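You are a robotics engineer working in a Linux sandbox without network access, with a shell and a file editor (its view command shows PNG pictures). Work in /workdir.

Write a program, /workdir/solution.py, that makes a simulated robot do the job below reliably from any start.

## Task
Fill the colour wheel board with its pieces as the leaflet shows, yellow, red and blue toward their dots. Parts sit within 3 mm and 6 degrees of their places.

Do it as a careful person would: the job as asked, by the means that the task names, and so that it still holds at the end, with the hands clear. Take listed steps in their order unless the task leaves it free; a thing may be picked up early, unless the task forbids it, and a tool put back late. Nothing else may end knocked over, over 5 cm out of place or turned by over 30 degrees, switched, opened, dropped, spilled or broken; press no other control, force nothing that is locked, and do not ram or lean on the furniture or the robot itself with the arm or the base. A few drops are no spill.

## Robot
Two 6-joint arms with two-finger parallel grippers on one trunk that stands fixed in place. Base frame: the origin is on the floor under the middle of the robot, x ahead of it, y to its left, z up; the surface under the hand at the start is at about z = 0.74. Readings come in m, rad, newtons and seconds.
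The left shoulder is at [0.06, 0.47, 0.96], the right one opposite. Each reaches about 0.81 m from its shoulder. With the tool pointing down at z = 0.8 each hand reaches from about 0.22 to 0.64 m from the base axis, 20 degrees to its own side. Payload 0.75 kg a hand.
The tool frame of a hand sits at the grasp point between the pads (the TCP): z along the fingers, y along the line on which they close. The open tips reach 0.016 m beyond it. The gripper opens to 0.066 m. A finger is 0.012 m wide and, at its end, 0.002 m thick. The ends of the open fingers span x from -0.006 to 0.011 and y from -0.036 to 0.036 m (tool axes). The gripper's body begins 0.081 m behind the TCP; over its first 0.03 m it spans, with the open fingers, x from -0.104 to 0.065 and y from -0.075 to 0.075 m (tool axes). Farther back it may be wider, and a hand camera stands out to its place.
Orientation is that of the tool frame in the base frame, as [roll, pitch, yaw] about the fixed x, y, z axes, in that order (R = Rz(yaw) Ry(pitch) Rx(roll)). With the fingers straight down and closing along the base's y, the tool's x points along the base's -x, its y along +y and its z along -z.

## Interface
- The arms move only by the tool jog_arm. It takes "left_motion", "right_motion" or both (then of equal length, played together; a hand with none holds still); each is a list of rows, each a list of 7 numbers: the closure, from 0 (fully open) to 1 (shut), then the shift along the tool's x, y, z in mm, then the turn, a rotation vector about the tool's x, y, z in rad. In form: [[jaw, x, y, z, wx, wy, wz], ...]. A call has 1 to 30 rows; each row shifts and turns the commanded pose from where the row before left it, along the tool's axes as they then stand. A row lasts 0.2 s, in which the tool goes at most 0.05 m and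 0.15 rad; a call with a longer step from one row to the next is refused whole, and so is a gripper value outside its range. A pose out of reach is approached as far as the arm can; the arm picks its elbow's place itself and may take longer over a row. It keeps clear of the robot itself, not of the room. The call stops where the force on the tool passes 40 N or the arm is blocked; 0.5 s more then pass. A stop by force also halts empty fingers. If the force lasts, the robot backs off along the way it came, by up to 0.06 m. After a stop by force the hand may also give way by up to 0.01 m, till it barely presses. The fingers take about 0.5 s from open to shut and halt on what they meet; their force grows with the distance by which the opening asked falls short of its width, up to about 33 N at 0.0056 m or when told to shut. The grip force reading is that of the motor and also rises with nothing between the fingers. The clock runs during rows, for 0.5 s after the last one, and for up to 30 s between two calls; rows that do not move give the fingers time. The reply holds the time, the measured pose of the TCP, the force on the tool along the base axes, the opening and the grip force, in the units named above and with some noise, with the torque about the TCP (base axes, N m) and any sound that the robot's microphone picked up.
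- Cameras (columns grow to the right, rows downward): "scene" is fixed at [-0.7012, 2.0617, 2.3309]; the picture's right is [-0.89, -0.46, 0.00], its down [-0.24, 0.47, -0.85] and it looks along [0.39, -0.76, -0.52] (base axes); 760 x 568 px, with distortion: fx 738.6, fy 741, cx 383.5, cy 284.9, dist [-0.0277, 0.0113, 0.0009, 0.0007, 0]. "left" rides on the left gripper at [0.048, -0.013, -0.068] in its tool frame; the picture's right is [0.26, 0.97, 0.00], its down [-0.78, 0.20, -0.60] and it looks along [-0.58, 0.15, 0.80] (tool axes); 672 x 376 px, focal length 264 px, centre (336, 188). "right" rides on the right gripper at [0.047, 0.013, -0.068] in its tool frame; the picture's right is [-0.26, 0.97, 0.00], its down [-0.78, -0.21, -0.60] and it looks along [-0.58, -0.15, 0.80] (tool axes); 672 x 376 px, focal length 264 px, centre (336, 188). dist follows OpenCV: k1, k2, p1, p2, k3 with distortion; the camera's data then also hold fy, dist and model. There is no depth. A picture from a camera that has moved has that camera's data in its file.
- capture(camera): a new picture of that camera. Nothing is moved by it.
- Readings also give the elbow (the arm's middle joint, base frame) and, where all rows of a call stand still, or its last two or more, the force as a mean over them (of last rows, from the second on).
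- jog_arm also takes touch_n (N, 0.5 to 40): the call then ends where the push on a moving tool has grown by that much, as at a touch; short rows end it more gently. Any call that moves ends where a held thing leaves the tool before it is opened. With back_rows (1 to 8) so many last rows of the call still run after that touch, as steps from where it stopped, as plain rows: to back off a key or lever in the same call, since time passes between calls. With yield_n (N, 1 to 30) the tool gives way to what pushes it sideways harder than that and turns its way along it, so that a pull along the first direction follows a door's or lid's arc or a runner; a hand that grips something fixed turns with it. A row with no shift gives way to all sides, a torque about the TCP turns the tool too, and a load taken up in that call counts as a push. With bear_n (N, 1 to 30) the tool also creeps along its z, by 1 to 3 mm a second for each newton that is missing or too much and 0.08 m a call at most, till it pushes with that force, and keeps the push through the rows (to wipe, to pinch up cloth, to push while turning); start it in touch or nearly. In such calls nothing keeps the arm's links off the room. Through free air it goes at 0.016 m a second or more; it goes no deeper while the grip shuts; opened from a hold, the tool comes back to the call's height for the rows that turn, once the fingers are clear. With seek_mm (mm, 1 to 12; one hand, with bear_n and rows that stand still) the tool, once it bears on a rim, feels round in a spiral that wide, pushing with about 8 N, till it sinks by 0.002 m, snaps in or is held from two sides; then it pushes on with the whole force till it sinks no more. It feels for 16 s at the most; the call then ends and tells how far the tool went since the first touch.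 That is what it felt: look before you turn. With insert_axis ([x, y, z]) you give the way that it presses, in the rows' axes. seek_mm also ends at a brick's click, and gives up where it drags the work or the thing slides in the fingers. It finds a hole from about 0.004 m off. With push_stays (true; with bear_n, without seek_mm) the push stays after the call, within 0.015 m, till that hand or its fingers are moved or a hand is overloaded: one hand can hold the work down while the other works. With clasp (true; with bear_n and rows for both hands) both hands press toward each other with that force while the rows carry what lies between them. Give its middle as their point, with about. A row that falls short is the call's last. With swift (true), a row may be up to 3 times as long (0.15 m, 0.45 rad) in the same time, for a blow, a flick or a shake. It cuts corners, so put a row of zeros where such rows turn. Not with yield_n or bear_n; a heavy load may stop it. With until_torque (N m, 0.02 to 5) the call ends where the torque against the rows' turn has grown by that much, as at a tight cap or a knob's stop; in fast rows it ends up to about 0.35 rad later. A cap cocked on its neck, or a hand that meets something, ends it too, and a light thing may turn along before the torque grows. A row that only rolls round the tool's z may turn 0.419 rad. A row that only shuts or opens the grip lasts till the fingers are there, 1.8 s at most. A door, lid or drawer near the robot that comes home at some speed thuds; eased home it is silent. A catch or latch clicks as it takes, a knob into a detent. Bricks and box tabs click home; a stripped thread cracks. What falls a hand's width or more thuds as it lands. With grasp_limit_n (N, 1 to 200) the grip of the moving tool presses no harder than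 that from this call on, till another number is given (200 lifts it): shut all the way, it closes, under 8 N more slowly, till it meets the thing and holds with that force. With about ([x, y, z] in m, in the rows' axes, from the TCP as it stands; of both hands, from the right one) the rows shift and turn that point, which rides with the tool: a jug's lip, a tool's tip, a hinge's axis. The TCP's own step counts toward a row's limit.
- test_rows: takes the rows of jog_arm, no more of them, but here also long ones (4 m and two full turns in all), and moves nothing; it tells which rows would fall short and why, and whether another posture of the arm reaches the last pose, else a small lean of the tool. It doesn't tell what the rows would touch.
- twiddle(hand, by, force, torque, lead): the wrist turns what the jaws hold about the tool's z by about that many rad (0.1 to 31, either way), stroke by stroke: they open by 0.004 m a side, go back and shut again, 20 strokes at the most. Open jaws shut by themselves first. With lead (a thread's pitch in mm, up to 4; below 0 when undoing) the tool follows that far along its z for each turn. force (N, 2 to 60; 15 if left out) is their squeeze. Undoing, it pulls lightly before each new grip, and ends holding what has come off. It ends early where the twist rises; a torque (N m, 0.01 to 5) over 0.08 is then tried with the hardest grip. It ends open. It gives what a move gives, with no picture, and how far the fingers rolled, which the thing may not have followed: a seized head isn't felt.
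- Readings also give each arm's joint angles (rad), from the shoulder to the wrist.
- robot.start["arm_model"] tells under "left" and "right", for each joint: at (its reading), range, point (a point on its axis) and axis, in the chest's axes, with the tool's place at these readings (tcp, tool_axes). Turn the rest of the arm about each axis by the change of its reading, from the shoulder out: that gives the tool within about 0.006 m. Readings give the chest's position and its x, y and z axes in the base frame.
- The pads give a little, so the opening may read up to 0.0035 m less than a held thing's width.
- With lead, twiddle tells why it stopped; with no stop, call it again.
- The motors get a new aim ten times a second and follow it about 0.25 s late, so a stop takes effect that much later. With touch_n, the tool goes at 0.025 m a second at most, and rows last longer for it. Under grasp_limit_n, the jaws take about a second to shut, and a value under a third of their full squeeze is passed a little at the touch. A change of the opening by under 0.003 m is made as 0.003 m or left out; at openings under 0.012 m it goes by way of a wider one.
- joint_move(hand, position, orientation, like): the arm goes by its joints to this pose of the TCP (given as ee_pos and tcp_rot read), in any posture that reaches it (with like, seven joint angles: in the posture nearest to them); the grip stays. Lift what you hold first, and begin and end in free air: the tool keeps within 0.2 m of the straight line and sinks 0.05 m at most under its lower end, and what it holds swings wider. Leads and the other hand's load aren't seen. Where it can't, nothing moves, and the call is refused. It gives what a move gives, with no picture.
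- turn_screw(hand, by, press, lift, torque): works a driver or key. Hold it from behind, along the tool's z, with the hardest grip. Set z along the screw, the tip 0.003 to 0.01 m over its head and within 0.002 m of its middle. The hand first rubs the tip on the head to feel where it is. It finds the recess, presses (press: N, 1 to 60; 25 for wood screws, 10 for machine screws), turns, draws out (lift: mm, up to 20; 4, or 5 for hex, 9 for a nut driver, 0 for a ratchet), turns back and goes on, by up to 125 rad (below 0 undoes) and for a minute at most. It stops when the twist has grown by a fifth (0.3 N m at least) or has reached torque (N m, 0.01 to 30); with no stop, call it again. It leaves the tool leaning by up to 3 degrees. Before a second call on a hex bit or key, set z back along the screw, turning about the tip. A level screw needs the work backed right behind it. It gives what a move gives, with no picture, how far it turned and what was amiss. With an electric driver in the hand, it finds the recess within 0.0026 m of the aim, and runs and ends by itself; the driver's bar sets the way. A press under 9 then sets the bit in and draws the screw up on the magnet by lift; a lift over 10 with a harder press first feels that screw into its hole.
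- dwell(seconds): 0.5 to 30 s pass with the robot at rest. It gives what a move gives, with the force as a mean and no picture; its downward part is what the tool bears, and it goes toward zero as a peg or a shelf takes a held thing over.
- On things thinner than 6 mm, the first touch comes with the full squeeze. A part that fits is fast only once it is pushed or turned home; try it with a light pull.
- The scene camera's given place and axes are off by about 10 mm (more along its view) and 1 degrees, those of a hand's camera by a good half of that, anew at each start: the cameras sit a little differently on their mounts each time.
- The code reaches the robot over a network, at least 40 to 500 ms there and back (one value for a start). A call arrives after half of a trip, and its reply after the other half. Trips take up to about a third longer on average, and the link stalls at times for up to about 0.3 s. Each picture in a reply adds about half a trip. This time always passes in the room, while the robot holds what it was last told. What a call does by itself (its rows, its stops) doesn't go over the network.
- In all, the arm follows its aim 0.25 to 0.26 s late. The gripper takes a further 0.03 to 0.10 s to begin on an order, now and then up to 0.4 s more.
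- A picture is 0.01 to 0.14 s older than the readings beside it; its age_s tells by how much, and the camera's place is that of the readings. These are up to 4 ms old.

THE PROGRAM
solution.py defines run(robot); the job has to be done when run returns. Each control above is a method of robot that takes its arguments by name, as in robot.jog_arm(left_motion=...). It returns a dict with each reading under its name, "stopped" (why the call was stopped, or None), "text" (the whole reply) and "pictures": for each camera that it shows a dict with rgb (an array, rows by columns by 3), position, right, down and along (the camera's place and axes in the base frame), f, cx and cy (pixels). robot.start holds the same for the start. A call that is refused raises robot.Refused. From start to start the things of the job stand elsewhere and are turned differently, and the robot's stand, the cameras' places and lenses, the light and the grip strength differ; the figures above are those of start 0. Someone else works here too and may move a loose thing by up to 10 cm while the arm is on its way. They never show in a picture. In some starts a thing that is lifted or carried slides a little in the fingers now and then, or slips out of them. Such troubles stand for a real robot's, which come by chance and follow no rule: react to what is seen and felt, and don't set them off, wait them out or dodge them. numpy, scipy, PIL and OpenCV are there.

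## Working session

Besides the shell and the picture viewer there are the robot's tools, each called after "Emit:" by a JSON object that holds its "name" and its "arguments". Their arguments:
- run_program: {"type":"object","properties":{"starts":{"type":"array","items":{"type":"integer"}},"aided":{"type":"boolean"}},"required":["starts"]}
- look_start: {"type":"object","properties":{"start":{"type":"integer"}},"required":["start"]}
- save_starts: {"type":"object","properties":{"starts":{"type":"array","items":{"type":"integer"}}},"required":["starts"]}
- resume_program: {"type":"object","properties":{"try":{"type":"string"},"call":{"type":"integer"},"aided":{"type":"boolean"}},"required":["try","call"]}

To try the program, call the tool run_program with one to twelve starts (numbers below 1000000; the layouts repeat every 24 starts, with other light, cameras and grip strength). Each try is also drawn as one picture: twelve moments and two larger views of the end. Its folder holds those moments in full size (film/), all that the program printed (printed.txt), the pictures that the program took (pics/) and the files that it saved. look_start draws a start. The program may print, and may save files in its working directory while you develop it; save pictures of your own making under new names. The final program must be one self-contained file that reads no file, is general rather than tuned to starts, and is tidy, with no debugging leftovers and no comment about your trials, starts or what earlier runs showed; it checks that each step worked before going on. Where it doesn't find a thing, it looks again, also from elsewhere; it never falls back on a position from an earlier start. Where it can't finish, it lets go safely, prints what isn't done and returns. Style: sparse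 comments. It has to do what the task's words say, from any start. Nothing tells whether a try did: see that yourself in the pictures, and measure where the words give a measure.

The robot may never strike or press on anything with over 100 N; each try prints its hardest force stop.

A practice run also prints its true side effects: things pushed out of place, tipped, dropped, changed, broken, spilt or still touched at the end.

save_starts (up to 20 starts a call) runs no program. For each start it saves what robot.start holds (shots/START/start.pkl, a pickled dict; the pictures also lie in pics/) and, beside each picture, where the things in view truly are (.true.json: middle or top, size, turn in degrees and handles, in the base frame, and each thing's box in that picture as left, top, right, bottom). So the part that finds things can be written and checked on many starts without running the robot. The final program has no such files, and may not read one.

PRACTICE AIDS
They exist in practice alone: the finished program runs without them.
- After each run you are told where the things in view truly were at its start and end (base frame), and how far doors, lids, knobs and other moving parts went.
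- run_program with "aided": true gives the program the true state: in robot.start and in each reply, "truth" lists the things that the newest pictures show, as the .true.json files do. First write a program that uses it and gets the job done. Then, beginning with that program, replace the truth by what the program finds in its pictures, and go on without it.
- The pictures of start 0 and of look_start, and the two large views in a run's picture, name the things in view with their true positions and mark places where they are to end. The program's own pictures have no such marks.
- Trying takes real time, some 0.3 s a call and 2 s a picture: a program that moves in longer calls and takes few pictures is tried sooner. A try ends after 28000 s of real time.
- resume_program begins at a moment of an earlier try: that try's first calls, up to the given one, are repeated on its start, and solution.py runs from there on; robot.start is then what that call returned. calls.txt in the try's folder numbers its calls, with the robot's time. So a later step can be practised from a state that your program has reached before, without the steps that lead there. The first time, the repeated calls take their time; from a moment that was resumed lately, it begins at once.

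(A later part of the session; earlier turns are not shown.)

Emit:
{"name": "run_program", "arguments": {"starts": [9625,9700,9775,9850,9925,10000,10075,10150]}}

```text
start 9625: the program ran to its end; ended at 1157 s after 603 calls; force stops 0; side effects: none; picture: runs/046_start9625/film.png
truly, at the start (base frame, m): yellow segment middle [0.352, 0.153, 0.752], turned 129.0 degrees; amber segment middle [0.421, 0.165, 0.753], turned 97.0 degrees; orange segment middle [0.518, 0.168, 0.752], turned -55.0 degrees; vermilion segment middle [0.585, -0.169, 0.753], turned 150.0 degrees; red segment middle [0.725, -0.357, 0.752], turned 180.0 degrees; magenta segment middle [0.343, -0.258, 0.753], turned 51.0 degrees; violet segment middle [0.348, -0.373, 0.752], turned 114.0 degrees; indigo segment middle [0.591, 0.08, 0.753], turned 130.0 degrees; blue segment middle [0.446, -0.222, 0.752], turned 95.0 degrees; turquoise segment middle [0.513, 0.271, 0.753], turned -161.0 degrees; green segment middle [0.55, -0.254, 0.752], turned 177.0 degrees; lime segment middle [0.365, -0.162, 0.753], turned 153.0 degrees; yellow kite middle [0.358, 0.066, 0.752], turned -165.0 degrees; red kite middle [0.523, 0.362, 0.752], turned -63.0 degrees; blue kite middle [0.613, 0.236, 0.752], turned 1.0 degrees; orange triangle middle [0.503, -0.422, 0.752], turned -178.0 degrees
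truly, at the end (base frame, m): amber segment middle [0.575, -0.096, 0.769], turned -120.0 degrees; magenta segment middle [0.414, -0.096, 0.769], turned 120.0 degrees; violet segment middle [0.402, -0.05, 0.768], turned 91.0 degrees; back batten middle [0.44, 0.505, 0.744], turned -90.0 degrees; back batten middle [0.44, 0.451, 0.744], turned -90.0 degrees; teal mailer left inner wall middle [0.458, -0.645, 0.741], turned to 0.0 degrees (shut 90.0, open 0.0); teal mailer left wall top middle [0.458, -0.681, 0.741], turned to 0.0 degrees (shut 90.0, open 0.0); teal mailer left front ear middle [0.366, -0.729, 0.741], turned to -0.0 degrees (shut 90.0, open 0.0); teal mailer left outer wall middle [0.458, -0.718, 0.741], turned to -0.0 degrees (shut 90.0, open 0.0); thumb nut middle [0.595, 0.55, 0.746], turned -90.0 degrees; thumb nut middle [0.595, 0.49, 0.746], turned -90.0 degrees; teal mailer left back ear middle [0.549, -0.729, 0.741], turned to 0.0 degrees (shut 90.0, open 0.0); teal mailer front wall middle [0.365, -0.85, 0.741], turned to 0.0 degrees (shut 90.0, open 0.0); teal mailer middle [0.458, -0.85, 0.741], turned -90.0 degrees; teal mailer left lid wing middle [0.641, -0.738, 0.741], turned to 0.0 degrees (shut 90.0, open 0.0)
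truly, parts that move: teal mailer left inner wall turns from 90 (shut) to 0 (open) degrees: 0 at the start, 0 to 0 on the way, 0 at the end; teal mailer left wall top turns from 90 (shut) to 0 (open) degrees: 0 at the start, 0 to 0 on the way, 0 at the end; teal mailer left front ear turns from 90 (shut) to 0 (open) degrees: -0 at the start, -0 to -0 on the way, -0 at the end; teal mailer left outer wall turns from 90 (shut) to 0 (open) degrees: -0 at the start, -0 to -0 on the way, -0 at the end; teal mailer left back ear turns from 90 (shut) to 0 (open) degrees: 0 at the start, 0 to 0 on the way, 0 at the end; teal mailer front wall turns from 90 (shut) to 0 (open) degrees: 0 at the start, 0 to 0 on the way, 0 at the end; teal mailer left lid wing turns from 90 (shut) to 0 (open) degrees: 0 at the start, 0 to 0 on the way, 0 at the end
Violet triangle: it does not lie as it should in its pocket.
All 18 pieces lie in their places.

start 9700: the program ran to its end; ended at 983 s after 546 calls; force stops 0; side effects: none; picture: runs/046_start9700/film.png
truly, at the start (base frame, m): yellow segment middle [0.445, 0.428, 0.752], turned 4.0 degrees; amber segment middle [0.368, 0.461, 0.753], turned -174.0 degrees; orange segment middle [0.355, 0.103, 0.752], turned 143.0 degrees; vermilion segment middle [0.319, -0.249, 0.753], turned -22.0 degrees; red segment middle [0.376, -0.159, 0.752], turned 62.0 degrees; magenta segment middle [0.479, -0.163, 0.753], turned 17.0 degrees; violet segment middle [0.339, -0.341, 0.752], turned 138.0 degrees; indigo segment middle [0.423, 0.345, 0.753], turned 154.0 degrees; blue segment middle [0.349, -0.072, 0.752], turned 153.0 degrees; turquoise segment middle [0.368, 0.259, 0.753], turned -45.0 degrees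; green segment middle [0.565, -0.09, 0.752], turned 149.0 degrees; lime segment middle [0.518, 0.466, 0.753], turned 112.0 degrees; yellow kite middle [0.58, 0.357, 0.752], turned 93.0 degrees; red kite middle [0.611, 0.49, 0.752], turned 141.0 degrees; blue kite middle [0.497, 0.246, 0.752], turned 102.0 degrees; orange triangle middle [0.488, -0.24, 0.752], turned 174.0 degrees
truly, at the end (base frame, m): yellow segment middle [0.588, 0.05, 0.768], turned -90.0 degrees; amber segment middle [0.575, 0.003, 0.769], turned -120.0 degrees; orange segment middle [0.542, -0.031, 0.768], turned -150.0 degrees; vermilion segment middle [0.495, -0.043, 0.769], turned 180.0 degrees; red segment middle [0.448, -0.031, 0.768], turned 150.0 degrees; magenta segment middle [0.415, 0.003, 0.769], turned 120.0 degrees; violet segment middle [0.402, 0.05, 0.768], turned 90.0 degrees; indigo segment middle [0.415, 0.097, 0.769], turned 60.0 degrees; blue segment middle [0.449, 0.131, 0.768], turned 30.0 degrees; turquoise segment middle [0.495, 0.143, 0.769], turned 0.0 degrees; green segment middle [0.542, 0.13, 0.768], turned -30.0 degrees; lime segment middle [0.576, 0.096, 0.769], turned -60.0 degrees; yellow kite middle [0.532, 0.049, 0.768], turned -90.0 degrees; red kite middle [0.479, 0.019, 0.768], turned 149.0 degrees; blue kite middle [0.477, 0.082, 0.768], turned 30.0 degrees; orange triangle middle [0.522, 0.003, 0.768], turned -150.0 degrees
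All 18 pieces lie in their places.

start 9775: the program ran to its end; ended at 1545 s after 745 calls; force stops 0; side effects: none; picture: runs/046_start9775/film.png
truly, at the start (base frame, m): yellow segment middle [0.567, 0.359, 0.752], turned -74.0 degrees; amber segment middle [0.486, 0.391, 0.753], turned -103.0 degrees; orange segment middle [0.403, 0.1, 0.752], turned -141.0 degrees; vermilion segment middle [0.461, -0.293, 0.753], turned -1.0 degrees; red segment middle [0.634, -0.205, 0.752], turned 25.0 degrees; magenta segment middle [0.398, -0.187, 0.753], turned -5.0 degrees; violet segment middle [0.569, -0.311, 0.752], turned 126.0 degrees; indigo segment middle [0.527, 0.255, 0.753], turned 4.0 degrees; blue segment middle [0.482, -0.452, 0.752], turned 90.0 degrees; turquoise segment middle [0.45, 0.242, 0.753], turned -163.0 degrees; green segment middle [0.419, -0.394, 0.752], turned 88.0 degrees; lime segment middle [0.412, 0.359, 0.753], turned -7.0 degrees; yellow kite middle [0.5, 0.131, 0.752], turned -61.0 degrees; red kite middle [0.617, 0.232, 0.752], turned -158.0 degrees; blue kite middle [0.646, 0.108, 0.752], turned 6.0 degrees; orange triangle middle [0.585, -0.419, 0.752], turned 0.0 degrees
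truly, at the end (base frame, m): yellow segment middle [0.638, -0.05, 0.768], turned -90.0 degrees; amber segment middle [0.625, -0.097, 0.769], turned -120.0 degrees; orange segment middle [0.592, -0.13, 0.768], turned -150.0 degrees; vermilion segment middle [0.545, -0.143, 0.769], turned -180.0 degrees; red segment middle [0.498, -0.131, 0.768], turned 150.0 degrees; magenta segment middle [0.464, -0.096, 0.769], turned 120.0 degrees; violet segment middle [0.452, -0.05, 0.768], turned 90.0 degrees; indigo segment middle [0.464, -0.004, 0.769], turned 60.0 degrees; blue segment middle [0.498, 0.03, 0.768], turned 30.0 degrees; turquoise segment middle [0.545, 0.043, 0.769], turned 0.0 degrees; green segment middle [0.591, 0.031, 0.768], turned -30.0 degrees; lime segment middle [0.625, -0.003, 0.769], turned -60.0 degrees; yellow kite middle [0.582, -0.05, 0.768], turned -90.0 degrees; red kite middle [0.527, -0.082, 0.768], turned 149.0 degrees; blue kite middle [0.527, -0.018, 0.768], turned 30.0 degrees; orange triangle middle [0.572, -0.097, 0.768], turned -150.0 degrees
Violet segment: it does not sit in the fingers as it did.
Violet triangle: it does not lie as it should in its pocket.
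Blue kite: it does not lie as it should in its pocket.
Red kite: it does not lie as it should in its pocket.
All 18 pieces lie in their places.

start 9850: the program ran to its end; ended at 1179 s after 590 calls; force stops 0; side effects: none; picture: runs/046_start9850/film.png
truly, at the start (base frame, m): yellow segment middle [0.39, 0.332, 0.752], turned 158.0 degrees; amber segment middle [0.325, 0.093, 0.753], turned 62.0 degrees; orange segment middle [0.348, 0.207, 0.752], turned -85.0 degrees; vermilion segment middle [0.443, -0.489, 0.753], turned -31.0 degrees; red segment middle [0.371, -0.206, 0.752], turned 170.0 degrees; magenta segment middle [0.295, -0.239, 0.753], turned 176.0 degrees; violet segment middle [0.364, -0.399, 0.752], turned 31.0 degrees; indigo segment middle [0.545, 0.211, 0.753], turned 55.0 degrees; blue segment middle [0.369, -0.139, 0.752], turned 26.0 degrees; turquoise segment middle [0.383, 0.416, 0.753], turned -149.0 degrees; green segment middle [0.469, -0.325, 0.752], turned -3.0 degrees; lime segment middle [0.281, -0.179, 0.753], turned -156.0 degrees; yellow kite middle [0.554, 0.307, 0.752], turned -124.0 degrees; red kite middle [0.58, 0.417, 0.752], turned -109.0 degrees; blue kite middle [0.45, 0.181, 0.752], turned 17.0 degrees; orange triangle middle [0.67, -0.374, 0.752], turned -137.0 degrees
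truly, at the end (base frame, m): yellow segment middle [0.538, 0.0, 0.768], turned -90.0 degrees; amber segment middle [0.525, -0.047, 0.769], turned -120.0 degrees; orange segment middle [0.492, -0.081, 0.768], turned -150.0 degrees; vermilion segment middle [0.445, -0.093, 0.769], turned -180.0 degrees; red segment middle [0.398, -0.081, 0.768], turned 150.0 degrees; magenta segment middle [0.365, -0.047, 0.769], turned 120.0 degrees; violet segment middle [0.352, 0.0, 0.768], turned 90.0 degrees; indigo segment middle [0.365, 0.046, 0.769], turned 60.0 degrees; blue segment middle [0.399, 0.08, 0.768], turned 30.0 degrees; turquoise segment middle [0.445, 0.093, 0.769], turned 0.0 degrees; green segment middle [0.492, 0.08, 0.768], turned -30.0 degrees; lime segment middle [0.526, 0.046, 0.769], turned -60.0 degrees; yellow kite middle [0.481, -0.001, 0.768], turned -91.0 degrees; red kite middle [0.426, -0.032, 0.768], turned 151.0 degrees; blue kite middle [0.427, 0.031, 0.768], turned 30.0 degrees; orange triangle middle [0.472, -0.047, 0.768], turned -150.0 degrees
Green segment: it does not lie as it should in its pocket.
Green segment: it does not sit in the fingers as it did.
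All 18 pieces lie in their places.

start 9925: the program ran to its end; ended at 1108 s after 565 calls; force stops 0; side effects: none; picture: runs/046_start9925/film.png
truly, at the start (base frame, m): yellow segment middle [0.576, 0.4, 0.752], turned -1.0 degrees; amber segment middle [0.378, 0.195, 0.753], turned 144.0 degrees; orange segment middle [0.6, 0.189, 0.752], turned -106.0 degrees; vermilion segment middle [0.482, -0.251, 0.753], turned 157.0 degrees; red segment middle [0.338, -0.038, 0.752], turned -102.0 degrees; magenta segment middle [0.444, -0.321, 0.753], turned 171.0 degrees; violet segment middle [0.442, -0.386, 0.752], turned -149.0 degrees; indigo segment middle [0.424, 0.432, 0.753], turned -128.0 degrees; blue segment middle [0.534, -0.153, 0.752], turned 171.0 degrees; turquoise segment middle [0.357, 0.355, 0.753], turned -106.0 degrees; green segment middle [0.343, -0.315, 0.752], turned -65.0 degrees; lime segment middle [0.34, 0.094, 0.753], turned 98.0 degrees; yellow kite middle [0.487, 0.334, 0.752], turned 49.0 degrees; red kite middle [0.506, 0.485, 0.752], turned -171.0 degrees; blue kite middle [0.496, 0.22, 0.752], turned -127.0 degrees; orange triangle middle [0.425, -0.152, 0.752], turned -160.0 degrees
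truly, at the end (base frame, m): yellow segment middle [0.588, 0.05, 0.768], turned -90.0 degrees; amber segment middle [0.575, 0.003, 0.769], turned -120.0 degrees; orange segment middle [0.541, -0.031, 0.768], turned -150.0 degrees; vermilion segment middle [0.495, -0.043, 0.769], turned 180.0 degrees; red segment middle [0.448, -0.03, 0.768], turned 150.0 degrees; magenta segment middle [0.414, 0.004, 0.769], turned 120.0 degrees; violet segment middle [0.402, 0.05, 0.768], turned 90.0 degrees; indigo segment middle [0.414, 0.096, 0.769], turned 60.0 degrees; blue segment middle [0.449, 0.131, 0.768], turned 30.0 degrees; turquoise segment middle [0.495, 0.143, 0.769], turned 0.0 degrees; green segment middle [0.542, 0.13, 0.768], turned -30.0 degrees; lime segment middle [0.576, 0.096, 0.769], turned -60.0 degrees; yellow kite middle [0.531, 0.05, 0.768], turned -91.0 degrees; red kite middle [0.477, 0.018, 0.768], turned 151.0 degrees; blue kite middle [0.476, 0.082, 0.768], turned 30.0 degrees; orange triangle middle [0.522, 0.003, 0.768], turned -150.0 degrees
All 18 pieces lie in their places.

start 10000: the program ran to its end; ended at 1062 s after 557 calls; force stops 0; side effects: none; picture: runs/046_start10000/film.png
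truly, at the start (base frame, m): yellow segment middle [0.589, 0.383, 0.752], turned -155.0 degrees; amber segment middle [0.344, 0.261, 0.753], turned -15.0 degrees; orange segment middle [0.362, 0.163, 0.752], turned 136.0 degrees; vermilion segment middle [0.463, -0.304, 0.753], turned -74.0 degrees; red segment middle [0.431, -0.41, 0.752], turned 30.0 degrees; magenta segment middle [0.364, -0.19, 0.753], turned -174.0 degrees; violet segment middle [0.646, -0.321, 0.752], turned 49.0 degrees; indigo segment middle [0.391, 0.494, 0.753], turned 112.0 degrees; blue segment middle [0.36, -0.302, 0.752], turned 88.0 degrees; green segment middle [0.572, -0.082, 0.752], turned 177.0 degrees; lime segment middle [0.439, 0.264, 0.753], turned -18.0 degrees; yellow kite middle [0.583, 0.245, 0.752], turned 7.0 degrees; red kite middle [0.391, 0.349, 0.752], turned -62.0 degrees; blue kite middle [0.339, 0.047, 0.752], turned -166.0 degrees; orange triangle middle [0.391, -0.068, 0.752], turned 8.0 degrees; violet triangle middle [0.567, -0.246, 0.752], turned 169.0 degrees
truly, at the end (base frame, m): yellow segment middle [0.588, 0.05, 0.768], turned -89.0 degrees; amber segment middle [0.575, 0.003, 0.769], turned -120.0 degrees; orange segment middle [0.542, -0.03, 0.768], turned -150.0 degrees; vermilion segment middle [0.495, -0.043, 0.769], turned 180.0 degrees; red segment middle [0.449, -0.031, 0.768], turned 150.0 degrees; magenta segment middle [0.415, 0.003, 0.769], turned 120.0 degrees; violet segment middle [0.402, 0.05, 0.768], turned 90.0 degrees; indigo segment middle [0.415, 0.097, 0.769], turned 60.0 degrees; blue segment middle [0.448, 0.13, 0.768], turned 30.0 degrees; turquoise segment middle [0.495, 0.143, 0.769], turned 0.0 degrees; green segment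 middle [0.542, 0.13, 0.768], turned -30.0 degrees; lime segment middle [0.576, 0.096, 0.769], turned -60.0 degrees; yellow kite middle [0.532, 0.05, 0.768], turned -90.0 degrees; red kite middle [0.477, 0.018, 0.768], turned 150.0 degrees; blue kite middle [0.476, 0.081, 0.768], turned 30.0 degrees; orange triangle middle [0.522, 0.003, 0.768], turned -150.0 degrees
Yellow segment: it is not where it was.
Amber segment: it is not where it was.
All 18 pieces lie in their places.

start 10075: the program ran to its end; ended at 938 s after 550 calls; force stops 0; side effects: none; picture: runs/046_start10075/film.png
truly, at the start (base frame, m): yellow segment middle [0.596, 0.24, 0.752], turned 158.0 degrees; amber segment middle [0.347, 0.409, 0.753], turned 86.0 degrees; orange segment middle [0.401, 0.279, 0.752], turned -21.0 degrees; vermilion segment middle [0.353, -0.094, 0.753], turned 58.0 degrees; red segment middle [0.583, -0.244, 0.752], turned -96.0 degrees; magenta segment middle [0.466, -0.223, 0.753], turned -31.0 degrees; violet segment middle [0.442, -0.296, 0.752], turned -77.0 degrees; indigo segment middle [0.356, 0.15, 0.753], turned -46.0 degrees; blue segment middle [0.459, -0.122, 0.752], turned 165.0 degrees; turquoise segment middle [0.362, 0.49, 0.753], turned 90.0 degrees; green segment middle [0.388, -0.437, 0.752], turned 37.0 degrees; lime segment middle [0.607, 0.323, 0.753], turned -78.0 degrees; yellow kite middle [0.496, 0.239, 0.752], turned 148.0 degrees; blue kite middle [0.335, 0.035, 0.752], turned 157.0 degrees; orange triangle middle [0.633, -0.385, 0.752], turned 166.0 degrees; violet triangle middle [0.494, -0.43, 0.752], turned -73.0 degrees
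truly, at the end (base frame, m): yellow segment middle [0.588, 0.05, 0.768], turned -90.0 degrees; amber segment middle [0.575, 0.003, 0.769], turned -120.0 degrees; orange segment middle [0.542, -0.03, 0.768], turned -150.0 degrees; vermilion segment middle [0.495, -0.043, 0.769], turned 180.0 degrees; red segment middle [0.449, -0.031, 0.768], turned 150.0 degrees; magenta segment middle [0.414, 0.003, 0.769], turned 120.0 degrees; violet segment middle [0.402, 0.05, 0.768], turned 90.0 degrees; indigo segment middle [0.415, 0.097, 0.769], turned 60.0 degrees; blue segment middle [0.448, 0.13, 0.768], turned 30.0 degrees; turquoise segment middle [0.495, 0.143, 0.769], turned 0.0 degrees; green segment middle [0.542, 0.13, 0.768], turned -30.0 degrees; lime segment middle [0.576, 0.096, 0.769], turned -60.0 degrees; yellow kite middle [0.532, 0.05, 0.768], turned -91.0 degrees; red kite middle [0.476, 0.018, 0.768], turned 150.0 degrees; blue kite middle [0.476, 0.082, 0.768], turned 30.0 degrees; orange triangle middle [0.522, 0.003, 0.768], turned -150.0 degrees
Orange triangle: it is not where it was.
All 18 pieces lie in their places.

start 10150: the program ran to its end; ended at 863 s after 538 calls; force stops 0; side effects: none; picture: runs/046_start10150/film.png
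truly, at the start (base frame, m): yellow segment middle [0.508, 0.479, 0.752], turned -95.0 degrees; amber segment middle [0.252, 0.248, 0.753], turned 24.0 degrees; orange segment middle [0.462, 0.184, 0.752], turned -91.0 degrees; vermilion segment middle [0.297, -0.206, 0.753], turned 13.0 degrees; red segment middle [0.411, -0.136, 0.752], turned -83.0 degrees; magenta segment middle [0.325, -0.126, 0.753], turned -52.0 degrees; violet segment middle [0.245, -0.045, 0.752], turned -51.0 degrees; indigo segment middle [0.401, 0.319, 0.753], turned 64.0 degrees; blue segment middle [0.409, -0.46, 0.752], turned 168.0 degrees; turquoise segment middle [0.224, 0.486, 0.753], turned 51.0 degrees; green segment middle [0.33, -0.386, 0.752], turned 86.0 degrees; lime segment middle [0.281, 0.145, 0.753], turned -129.0 degrees; yellow kite middle [0.489, 0.342, 0.752], turned -102.0 degrees; red kite middle [0.421, 0.43, 0.752], turned 83.0 degrees; blue kite middle [0.308, 0.432, 0.752], turned -179.0 degrees; orange triangle middle [0.496, -0.353, 0.752], turned -21.0 degrees
truly, at the end (base frame, m): yellow segment middle [0.488, 0.05, 0.768], turned -90.0 degrees; amber segment middle [0.476, 0.003, 0.769], turned -119.0 degrees; orange segment middle [0.442, -0.03, 0.768], turned -150.0 degrees; vermilion segment middle [0.395, -0.043, 0.769], turned 180.0 degrees; red segment middle [0.348, -0.03, 0.768], turned 150.0 degrees; blue segment middle [0.349, 0.131, 0.768], turned 30.0 degrees; turquoise segment middle [0.395, 0.143, 0.769], turned 0.0 degrees; green segment middle [0.441, 0.131, 0.768], turned -30.0 degrees; lime segment middle [0.476, 0.096, 0.769], turned -60.0 degrees; yellow kite middle [0.431, 0.049, 0.768], turned -90.0 degrees; red kite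 middle [0.376, 0.018, 0.768], turned 150.0 degrees; blue kite middle [0.376, 0.081, 0.768], turned 31.0 degrees; orange triangle middle [0.422, 0.003, 0.768], turned -150.0 degrees; violet triangle middle [0.341, 0.05, 0.768], turned 90.0 degrees; green triangle middle [0.422, 0.097, 0.768], turned -30.0 degrees; back batten middle [0.34, 0.551, 0.744], turned -90.0 degrees
All 18 pieces lie in their places.
```

```bash
cd /workdir && OMP_NUM_THREADS=1 python dev/end2.py 046_start9625 046_start9700 046_start9775 046_start9850 046_start9925 046_start10000 046_start10075 046_start10150
```

```text
    0 sc 0.63 [0.  0.4 0.1 4.2] ('639_right.png', 'free 1.00')
    1 sc 0.70 [ 1.9 -2.1  0.5  0.5] ('641_right.png', 'free 0.76')
    2 sc 0.79 [] ('643_right.png', 'free 0.30')
    3 sc 0.59 [-0.  -0.   0.6  0.3] ('645_right.png', 'free 0.83')
    4 sc 0.65 [ 2.3 -0.2  0.6  0.8] ('648_right.png', 'free 0.83')
    5 sc 0.58 [ 0.8 -0.4  0.3  1.3] ('650_right.png', 'free 1.00')
    6 sc 0.66 [ 1.7 -1.9  0.2  1.4] ('652_right.png', 'free 1.00')
    7 sc 0.74 [-0.5 -0.4 -2.9  1.9] ('654_right.png', 'free 0.86')
9625 views 8 measured 18 worst mm 1.6 deg 0.5 hue 2 green [ 0.8 -0.4  0.3] violet [ 0.2 -0.1 -0.1] []
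    0 sc 0.62 [ 1.6 -3.  -0.1  2.7] ('576_left.png', 'free 1.00')
    1 sc 0.67 [0.2 0.2 0.1 1.9] ('578_left.png', 'free 0.78')
    2 sc 0.58 [ 1.9 -3.2 -0.1  2.8] ('582_left.png', 'free 1.00')
    3 sc 0.63 [] ('585_right.png', 'free 0.64')
    4 sc 0.72 [] ('588_left.png', 'free 0.52')
    5 sc 0.60 [-0.3 -0.  -0.3  2.6] ('591_left.png', 'free 0.95')
    6 sc 0.67 [-1.4  0.8 -0.6  3.8] ('594_right.png', 'free 0.89')
9700 views 7 measured 17 worst mm 1.9 deg 0.3 hue 3 green [ 0.2 -0.  -0.1] violet [0.1 0.3 0.3] [('red', 'segment')]
    0 sc 0.59 [ 0.2 -0.1 -0.2  4.7] ('787_right.png', 'free 1.00')
    1 sc 0.64 [ 2.3 -2.5  0.1  2.9] ('789_right.png', 'free 0.73')
    2 sc 0.69 [] ('791_right.png', 'free 0.29')
    3 sc 0.66 [2.5 4.7 0.5 6. ] ('795_right.png', 'free 0.78')
    4 sc 0.60 [] ('798_left.png', 'free 0.70')
    5 sc 0.59 [ 1.9 -2.   0.1  4.4] ('800_left.png', 'free 1.00')
    6 sc 0.72 [] ('803_right.png', 'free 0.85')
9775 views 7 measured 18 worst mm 2.3 deg 0.6 hue 5 green [ 2.1 -1.1  0.1] violet [ 0.  -0.4 -0.1] []
    0 sc 0.60 [ 1.4 -1.3 -0.3  0.4] ('623_right.png', 'free 1.00')
    1 sc 0.70 [-0.   0.1 -0.3  0.5] ('627_left.png', 'free 0.74')
    2 sc 0.78 [] ('630_right.png', 'free 0.32')
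    3 sc 0.75 [0.  0.1 0.1 1.8] ('633_left.png', 'free 0.71')
    4 sc 0.63 [ 1.8 -3.3 -0.6  0.5] ('635_left.png', 'free 1.00')
    5 sc 0.73 [] ('637_left.png', 'free 0.49')
    6 sc 0.66 [ 1.  -0.8 -0.4  0.5] ('639_left.png', 'free 1.00')
    7 sc 0.75 [ 0.   0.8 -2.1  3.4] ('642_right.png', 'free 0.86')
9850 views 8 measured 18 worst mm 1.5 deg 0.7 hue 5 green [ 0.5 -0.3 -0.4] violet [ 0.3 -0.  -0.2] []
    0 sc 0.63 [ 1.4 -1.5  0.1  5.9] ('598_left.png', 'free 0.79')
    1 sc 0.59 [ 2.  -2.6 -0.1  5.7] ('600_left.png', 'free 1.00')
    2 sc 0.70 [] ('602_left.png', 'free 0.64')
    3 sc 0.61 [ 2.  -3.1  0.3  5.2] ('604_left.png', 'free 1.00')
    4 sc 0.61 [] ('607_right.png', 'free 0.69')
    5 sc 0.72 [] ('611_left.png', 'free 0.53')
    6 sc 0.61 [-0.2 -0.  -1.1  6.3] ('613_left.png', 'free 0.95')
    7 sc 0.65 [-2.  -0.1 -0.3  8.2] ('616_right.png', 'free 0.89')
9925 views 8 measured 18 worst mm 2.0 deg 0.5 hue 6 green [ 1.4 -1.5 -0.1] violet [0.2 0.3 0.2] []
    0 sc 0.61 [ 1.4 -1.1  0.3  9.3] ('592_left.png', 'free 0.84')
    1 sc 0.59 [ 2.2 -2.6  0.6  6.2] ('594_left.png', 'free 1.00')
    2 sc 0.63 [] ('596_left.png', 'free 0.66')
    3 sc 0.56 [ 2.4 -3.4  0.3  6.2] ('598_left.png', 'free 1.00')
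    4 sc 0.54 [-0.2 -0.3 -1.   6.9] ('600_left.png', 'free 0.97')
    5 sc 0.64 [] ('602_left.png', 'free 0.54')
    6 sc 0.54 [-1.1  0.2 -1.7  6.3] ('604_left.png', 'free 0.92')
    7 sc 0.56 [-1.5 -0.6 -0.5  7.9] ('607_right.png', 'free 0.88')
10000 views 8 measured 18 worst mm 1.8 deg 0.8 hue 7 green [ 0.6 -0.9 -0.1] violet [0.1 0.1 0.2] []
    0 sc 0.64 [ 0.9 -0.7 -0.4  6.7] ('585_left.png', 'free 0.82')
    1 sc 0.61 [ 2.1 -2.5  0.5  3.4] ('587_left.png', 'free 1.00')
    2 sc 0.69 [] ('589_left.png', 'free 0.66')
    3 sc 0.59 [ 2.5 -3.   0.5  3.5] ('591_left.png', 'free 1.00')
    4 sc 0.62 [-1.5  0.8  1.   1.8] ('593_left.png', 'free 0.72')
    5 sc 0.66 [] ('595_left.png', 'free 0.49')
    6 sc 0.64 [-0.4 -0.  -0.5  2.8] ('597_left.png', 'free 0.96')
    7 sc 0.59 [-2.3 -1.1 -3.6  4.3] ('599_left.png', 'free 0.99')
10075 views 8 measured 18 worst mm 1.3 deg 0.7 hue 4 green [ 0.3 -0.9  0. ] violet [0.2 0.1 0.2] []
    0 sc 0.62 [] ('571_left.png', 'free 0.28')
    1 sc 0.66 [] ('573_left.png', 'free 0.16')
    2 sc 0.61 [ 1.5 -1.9  0.1  4.4] ('575_left.png', 'free 1.00')
    3 sc 0.57 [-0.1  0.6 -0.2  5.2] ('577_left.png', 'free 0.92')
    4 sc 0.73 [] ('579_left.png', 'free 0.52')
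    5 sc 0.63 [ 0.7 -0.9  0.   4.1] ('581_left.png', 'free 1.00')
    6 sc 0.65 [ 0.9  0.8 -2.6  6.1] ('583_left.png', 'free 0.88')
    7 sc 0.61 [ 1.3 -5.2  0.2  4.5] ('585_left.png', 'free 1.00')
10150 views 8 measured 18 worst mm 1.3 deg 0.6 hue 5 green [ 0.9 -0.9  0. ] violet [ 0.3 -0.1  0.1] []
```

```bash
cd /workdir && cp v/a.png v/b.png && cat > dev/zoomg.py <<'EOF'
import sys,cv2,numpy as np
t=[]
for a in sys.argv[1:]:
    im=cv2.imread('runs/'+a); h=cv2.cvtColor(im,cv2.COLOR_BGR2HSV)
    im=cv2.resize(im[0:330,130:560],None,fx=1.75,fy=1.75,interpolation=cv2.INTER_CUBIC); cv2.putText(im,a,(3,16),0,.55,(0,0,255),2); t.append(im)
cv2.imwrite('v/a.png',np.vstack([np.hstack(t[i:i+2]) for i in range(0,len(t),2)]))
EOF
python dev/zoomg.py 045_start9750/pics/657_left.png 045_start9825/pics/652_left.png 045_start9675/pics/647_left.png 046_start9775/pics/800_left.png
```

```text
(no output)
```

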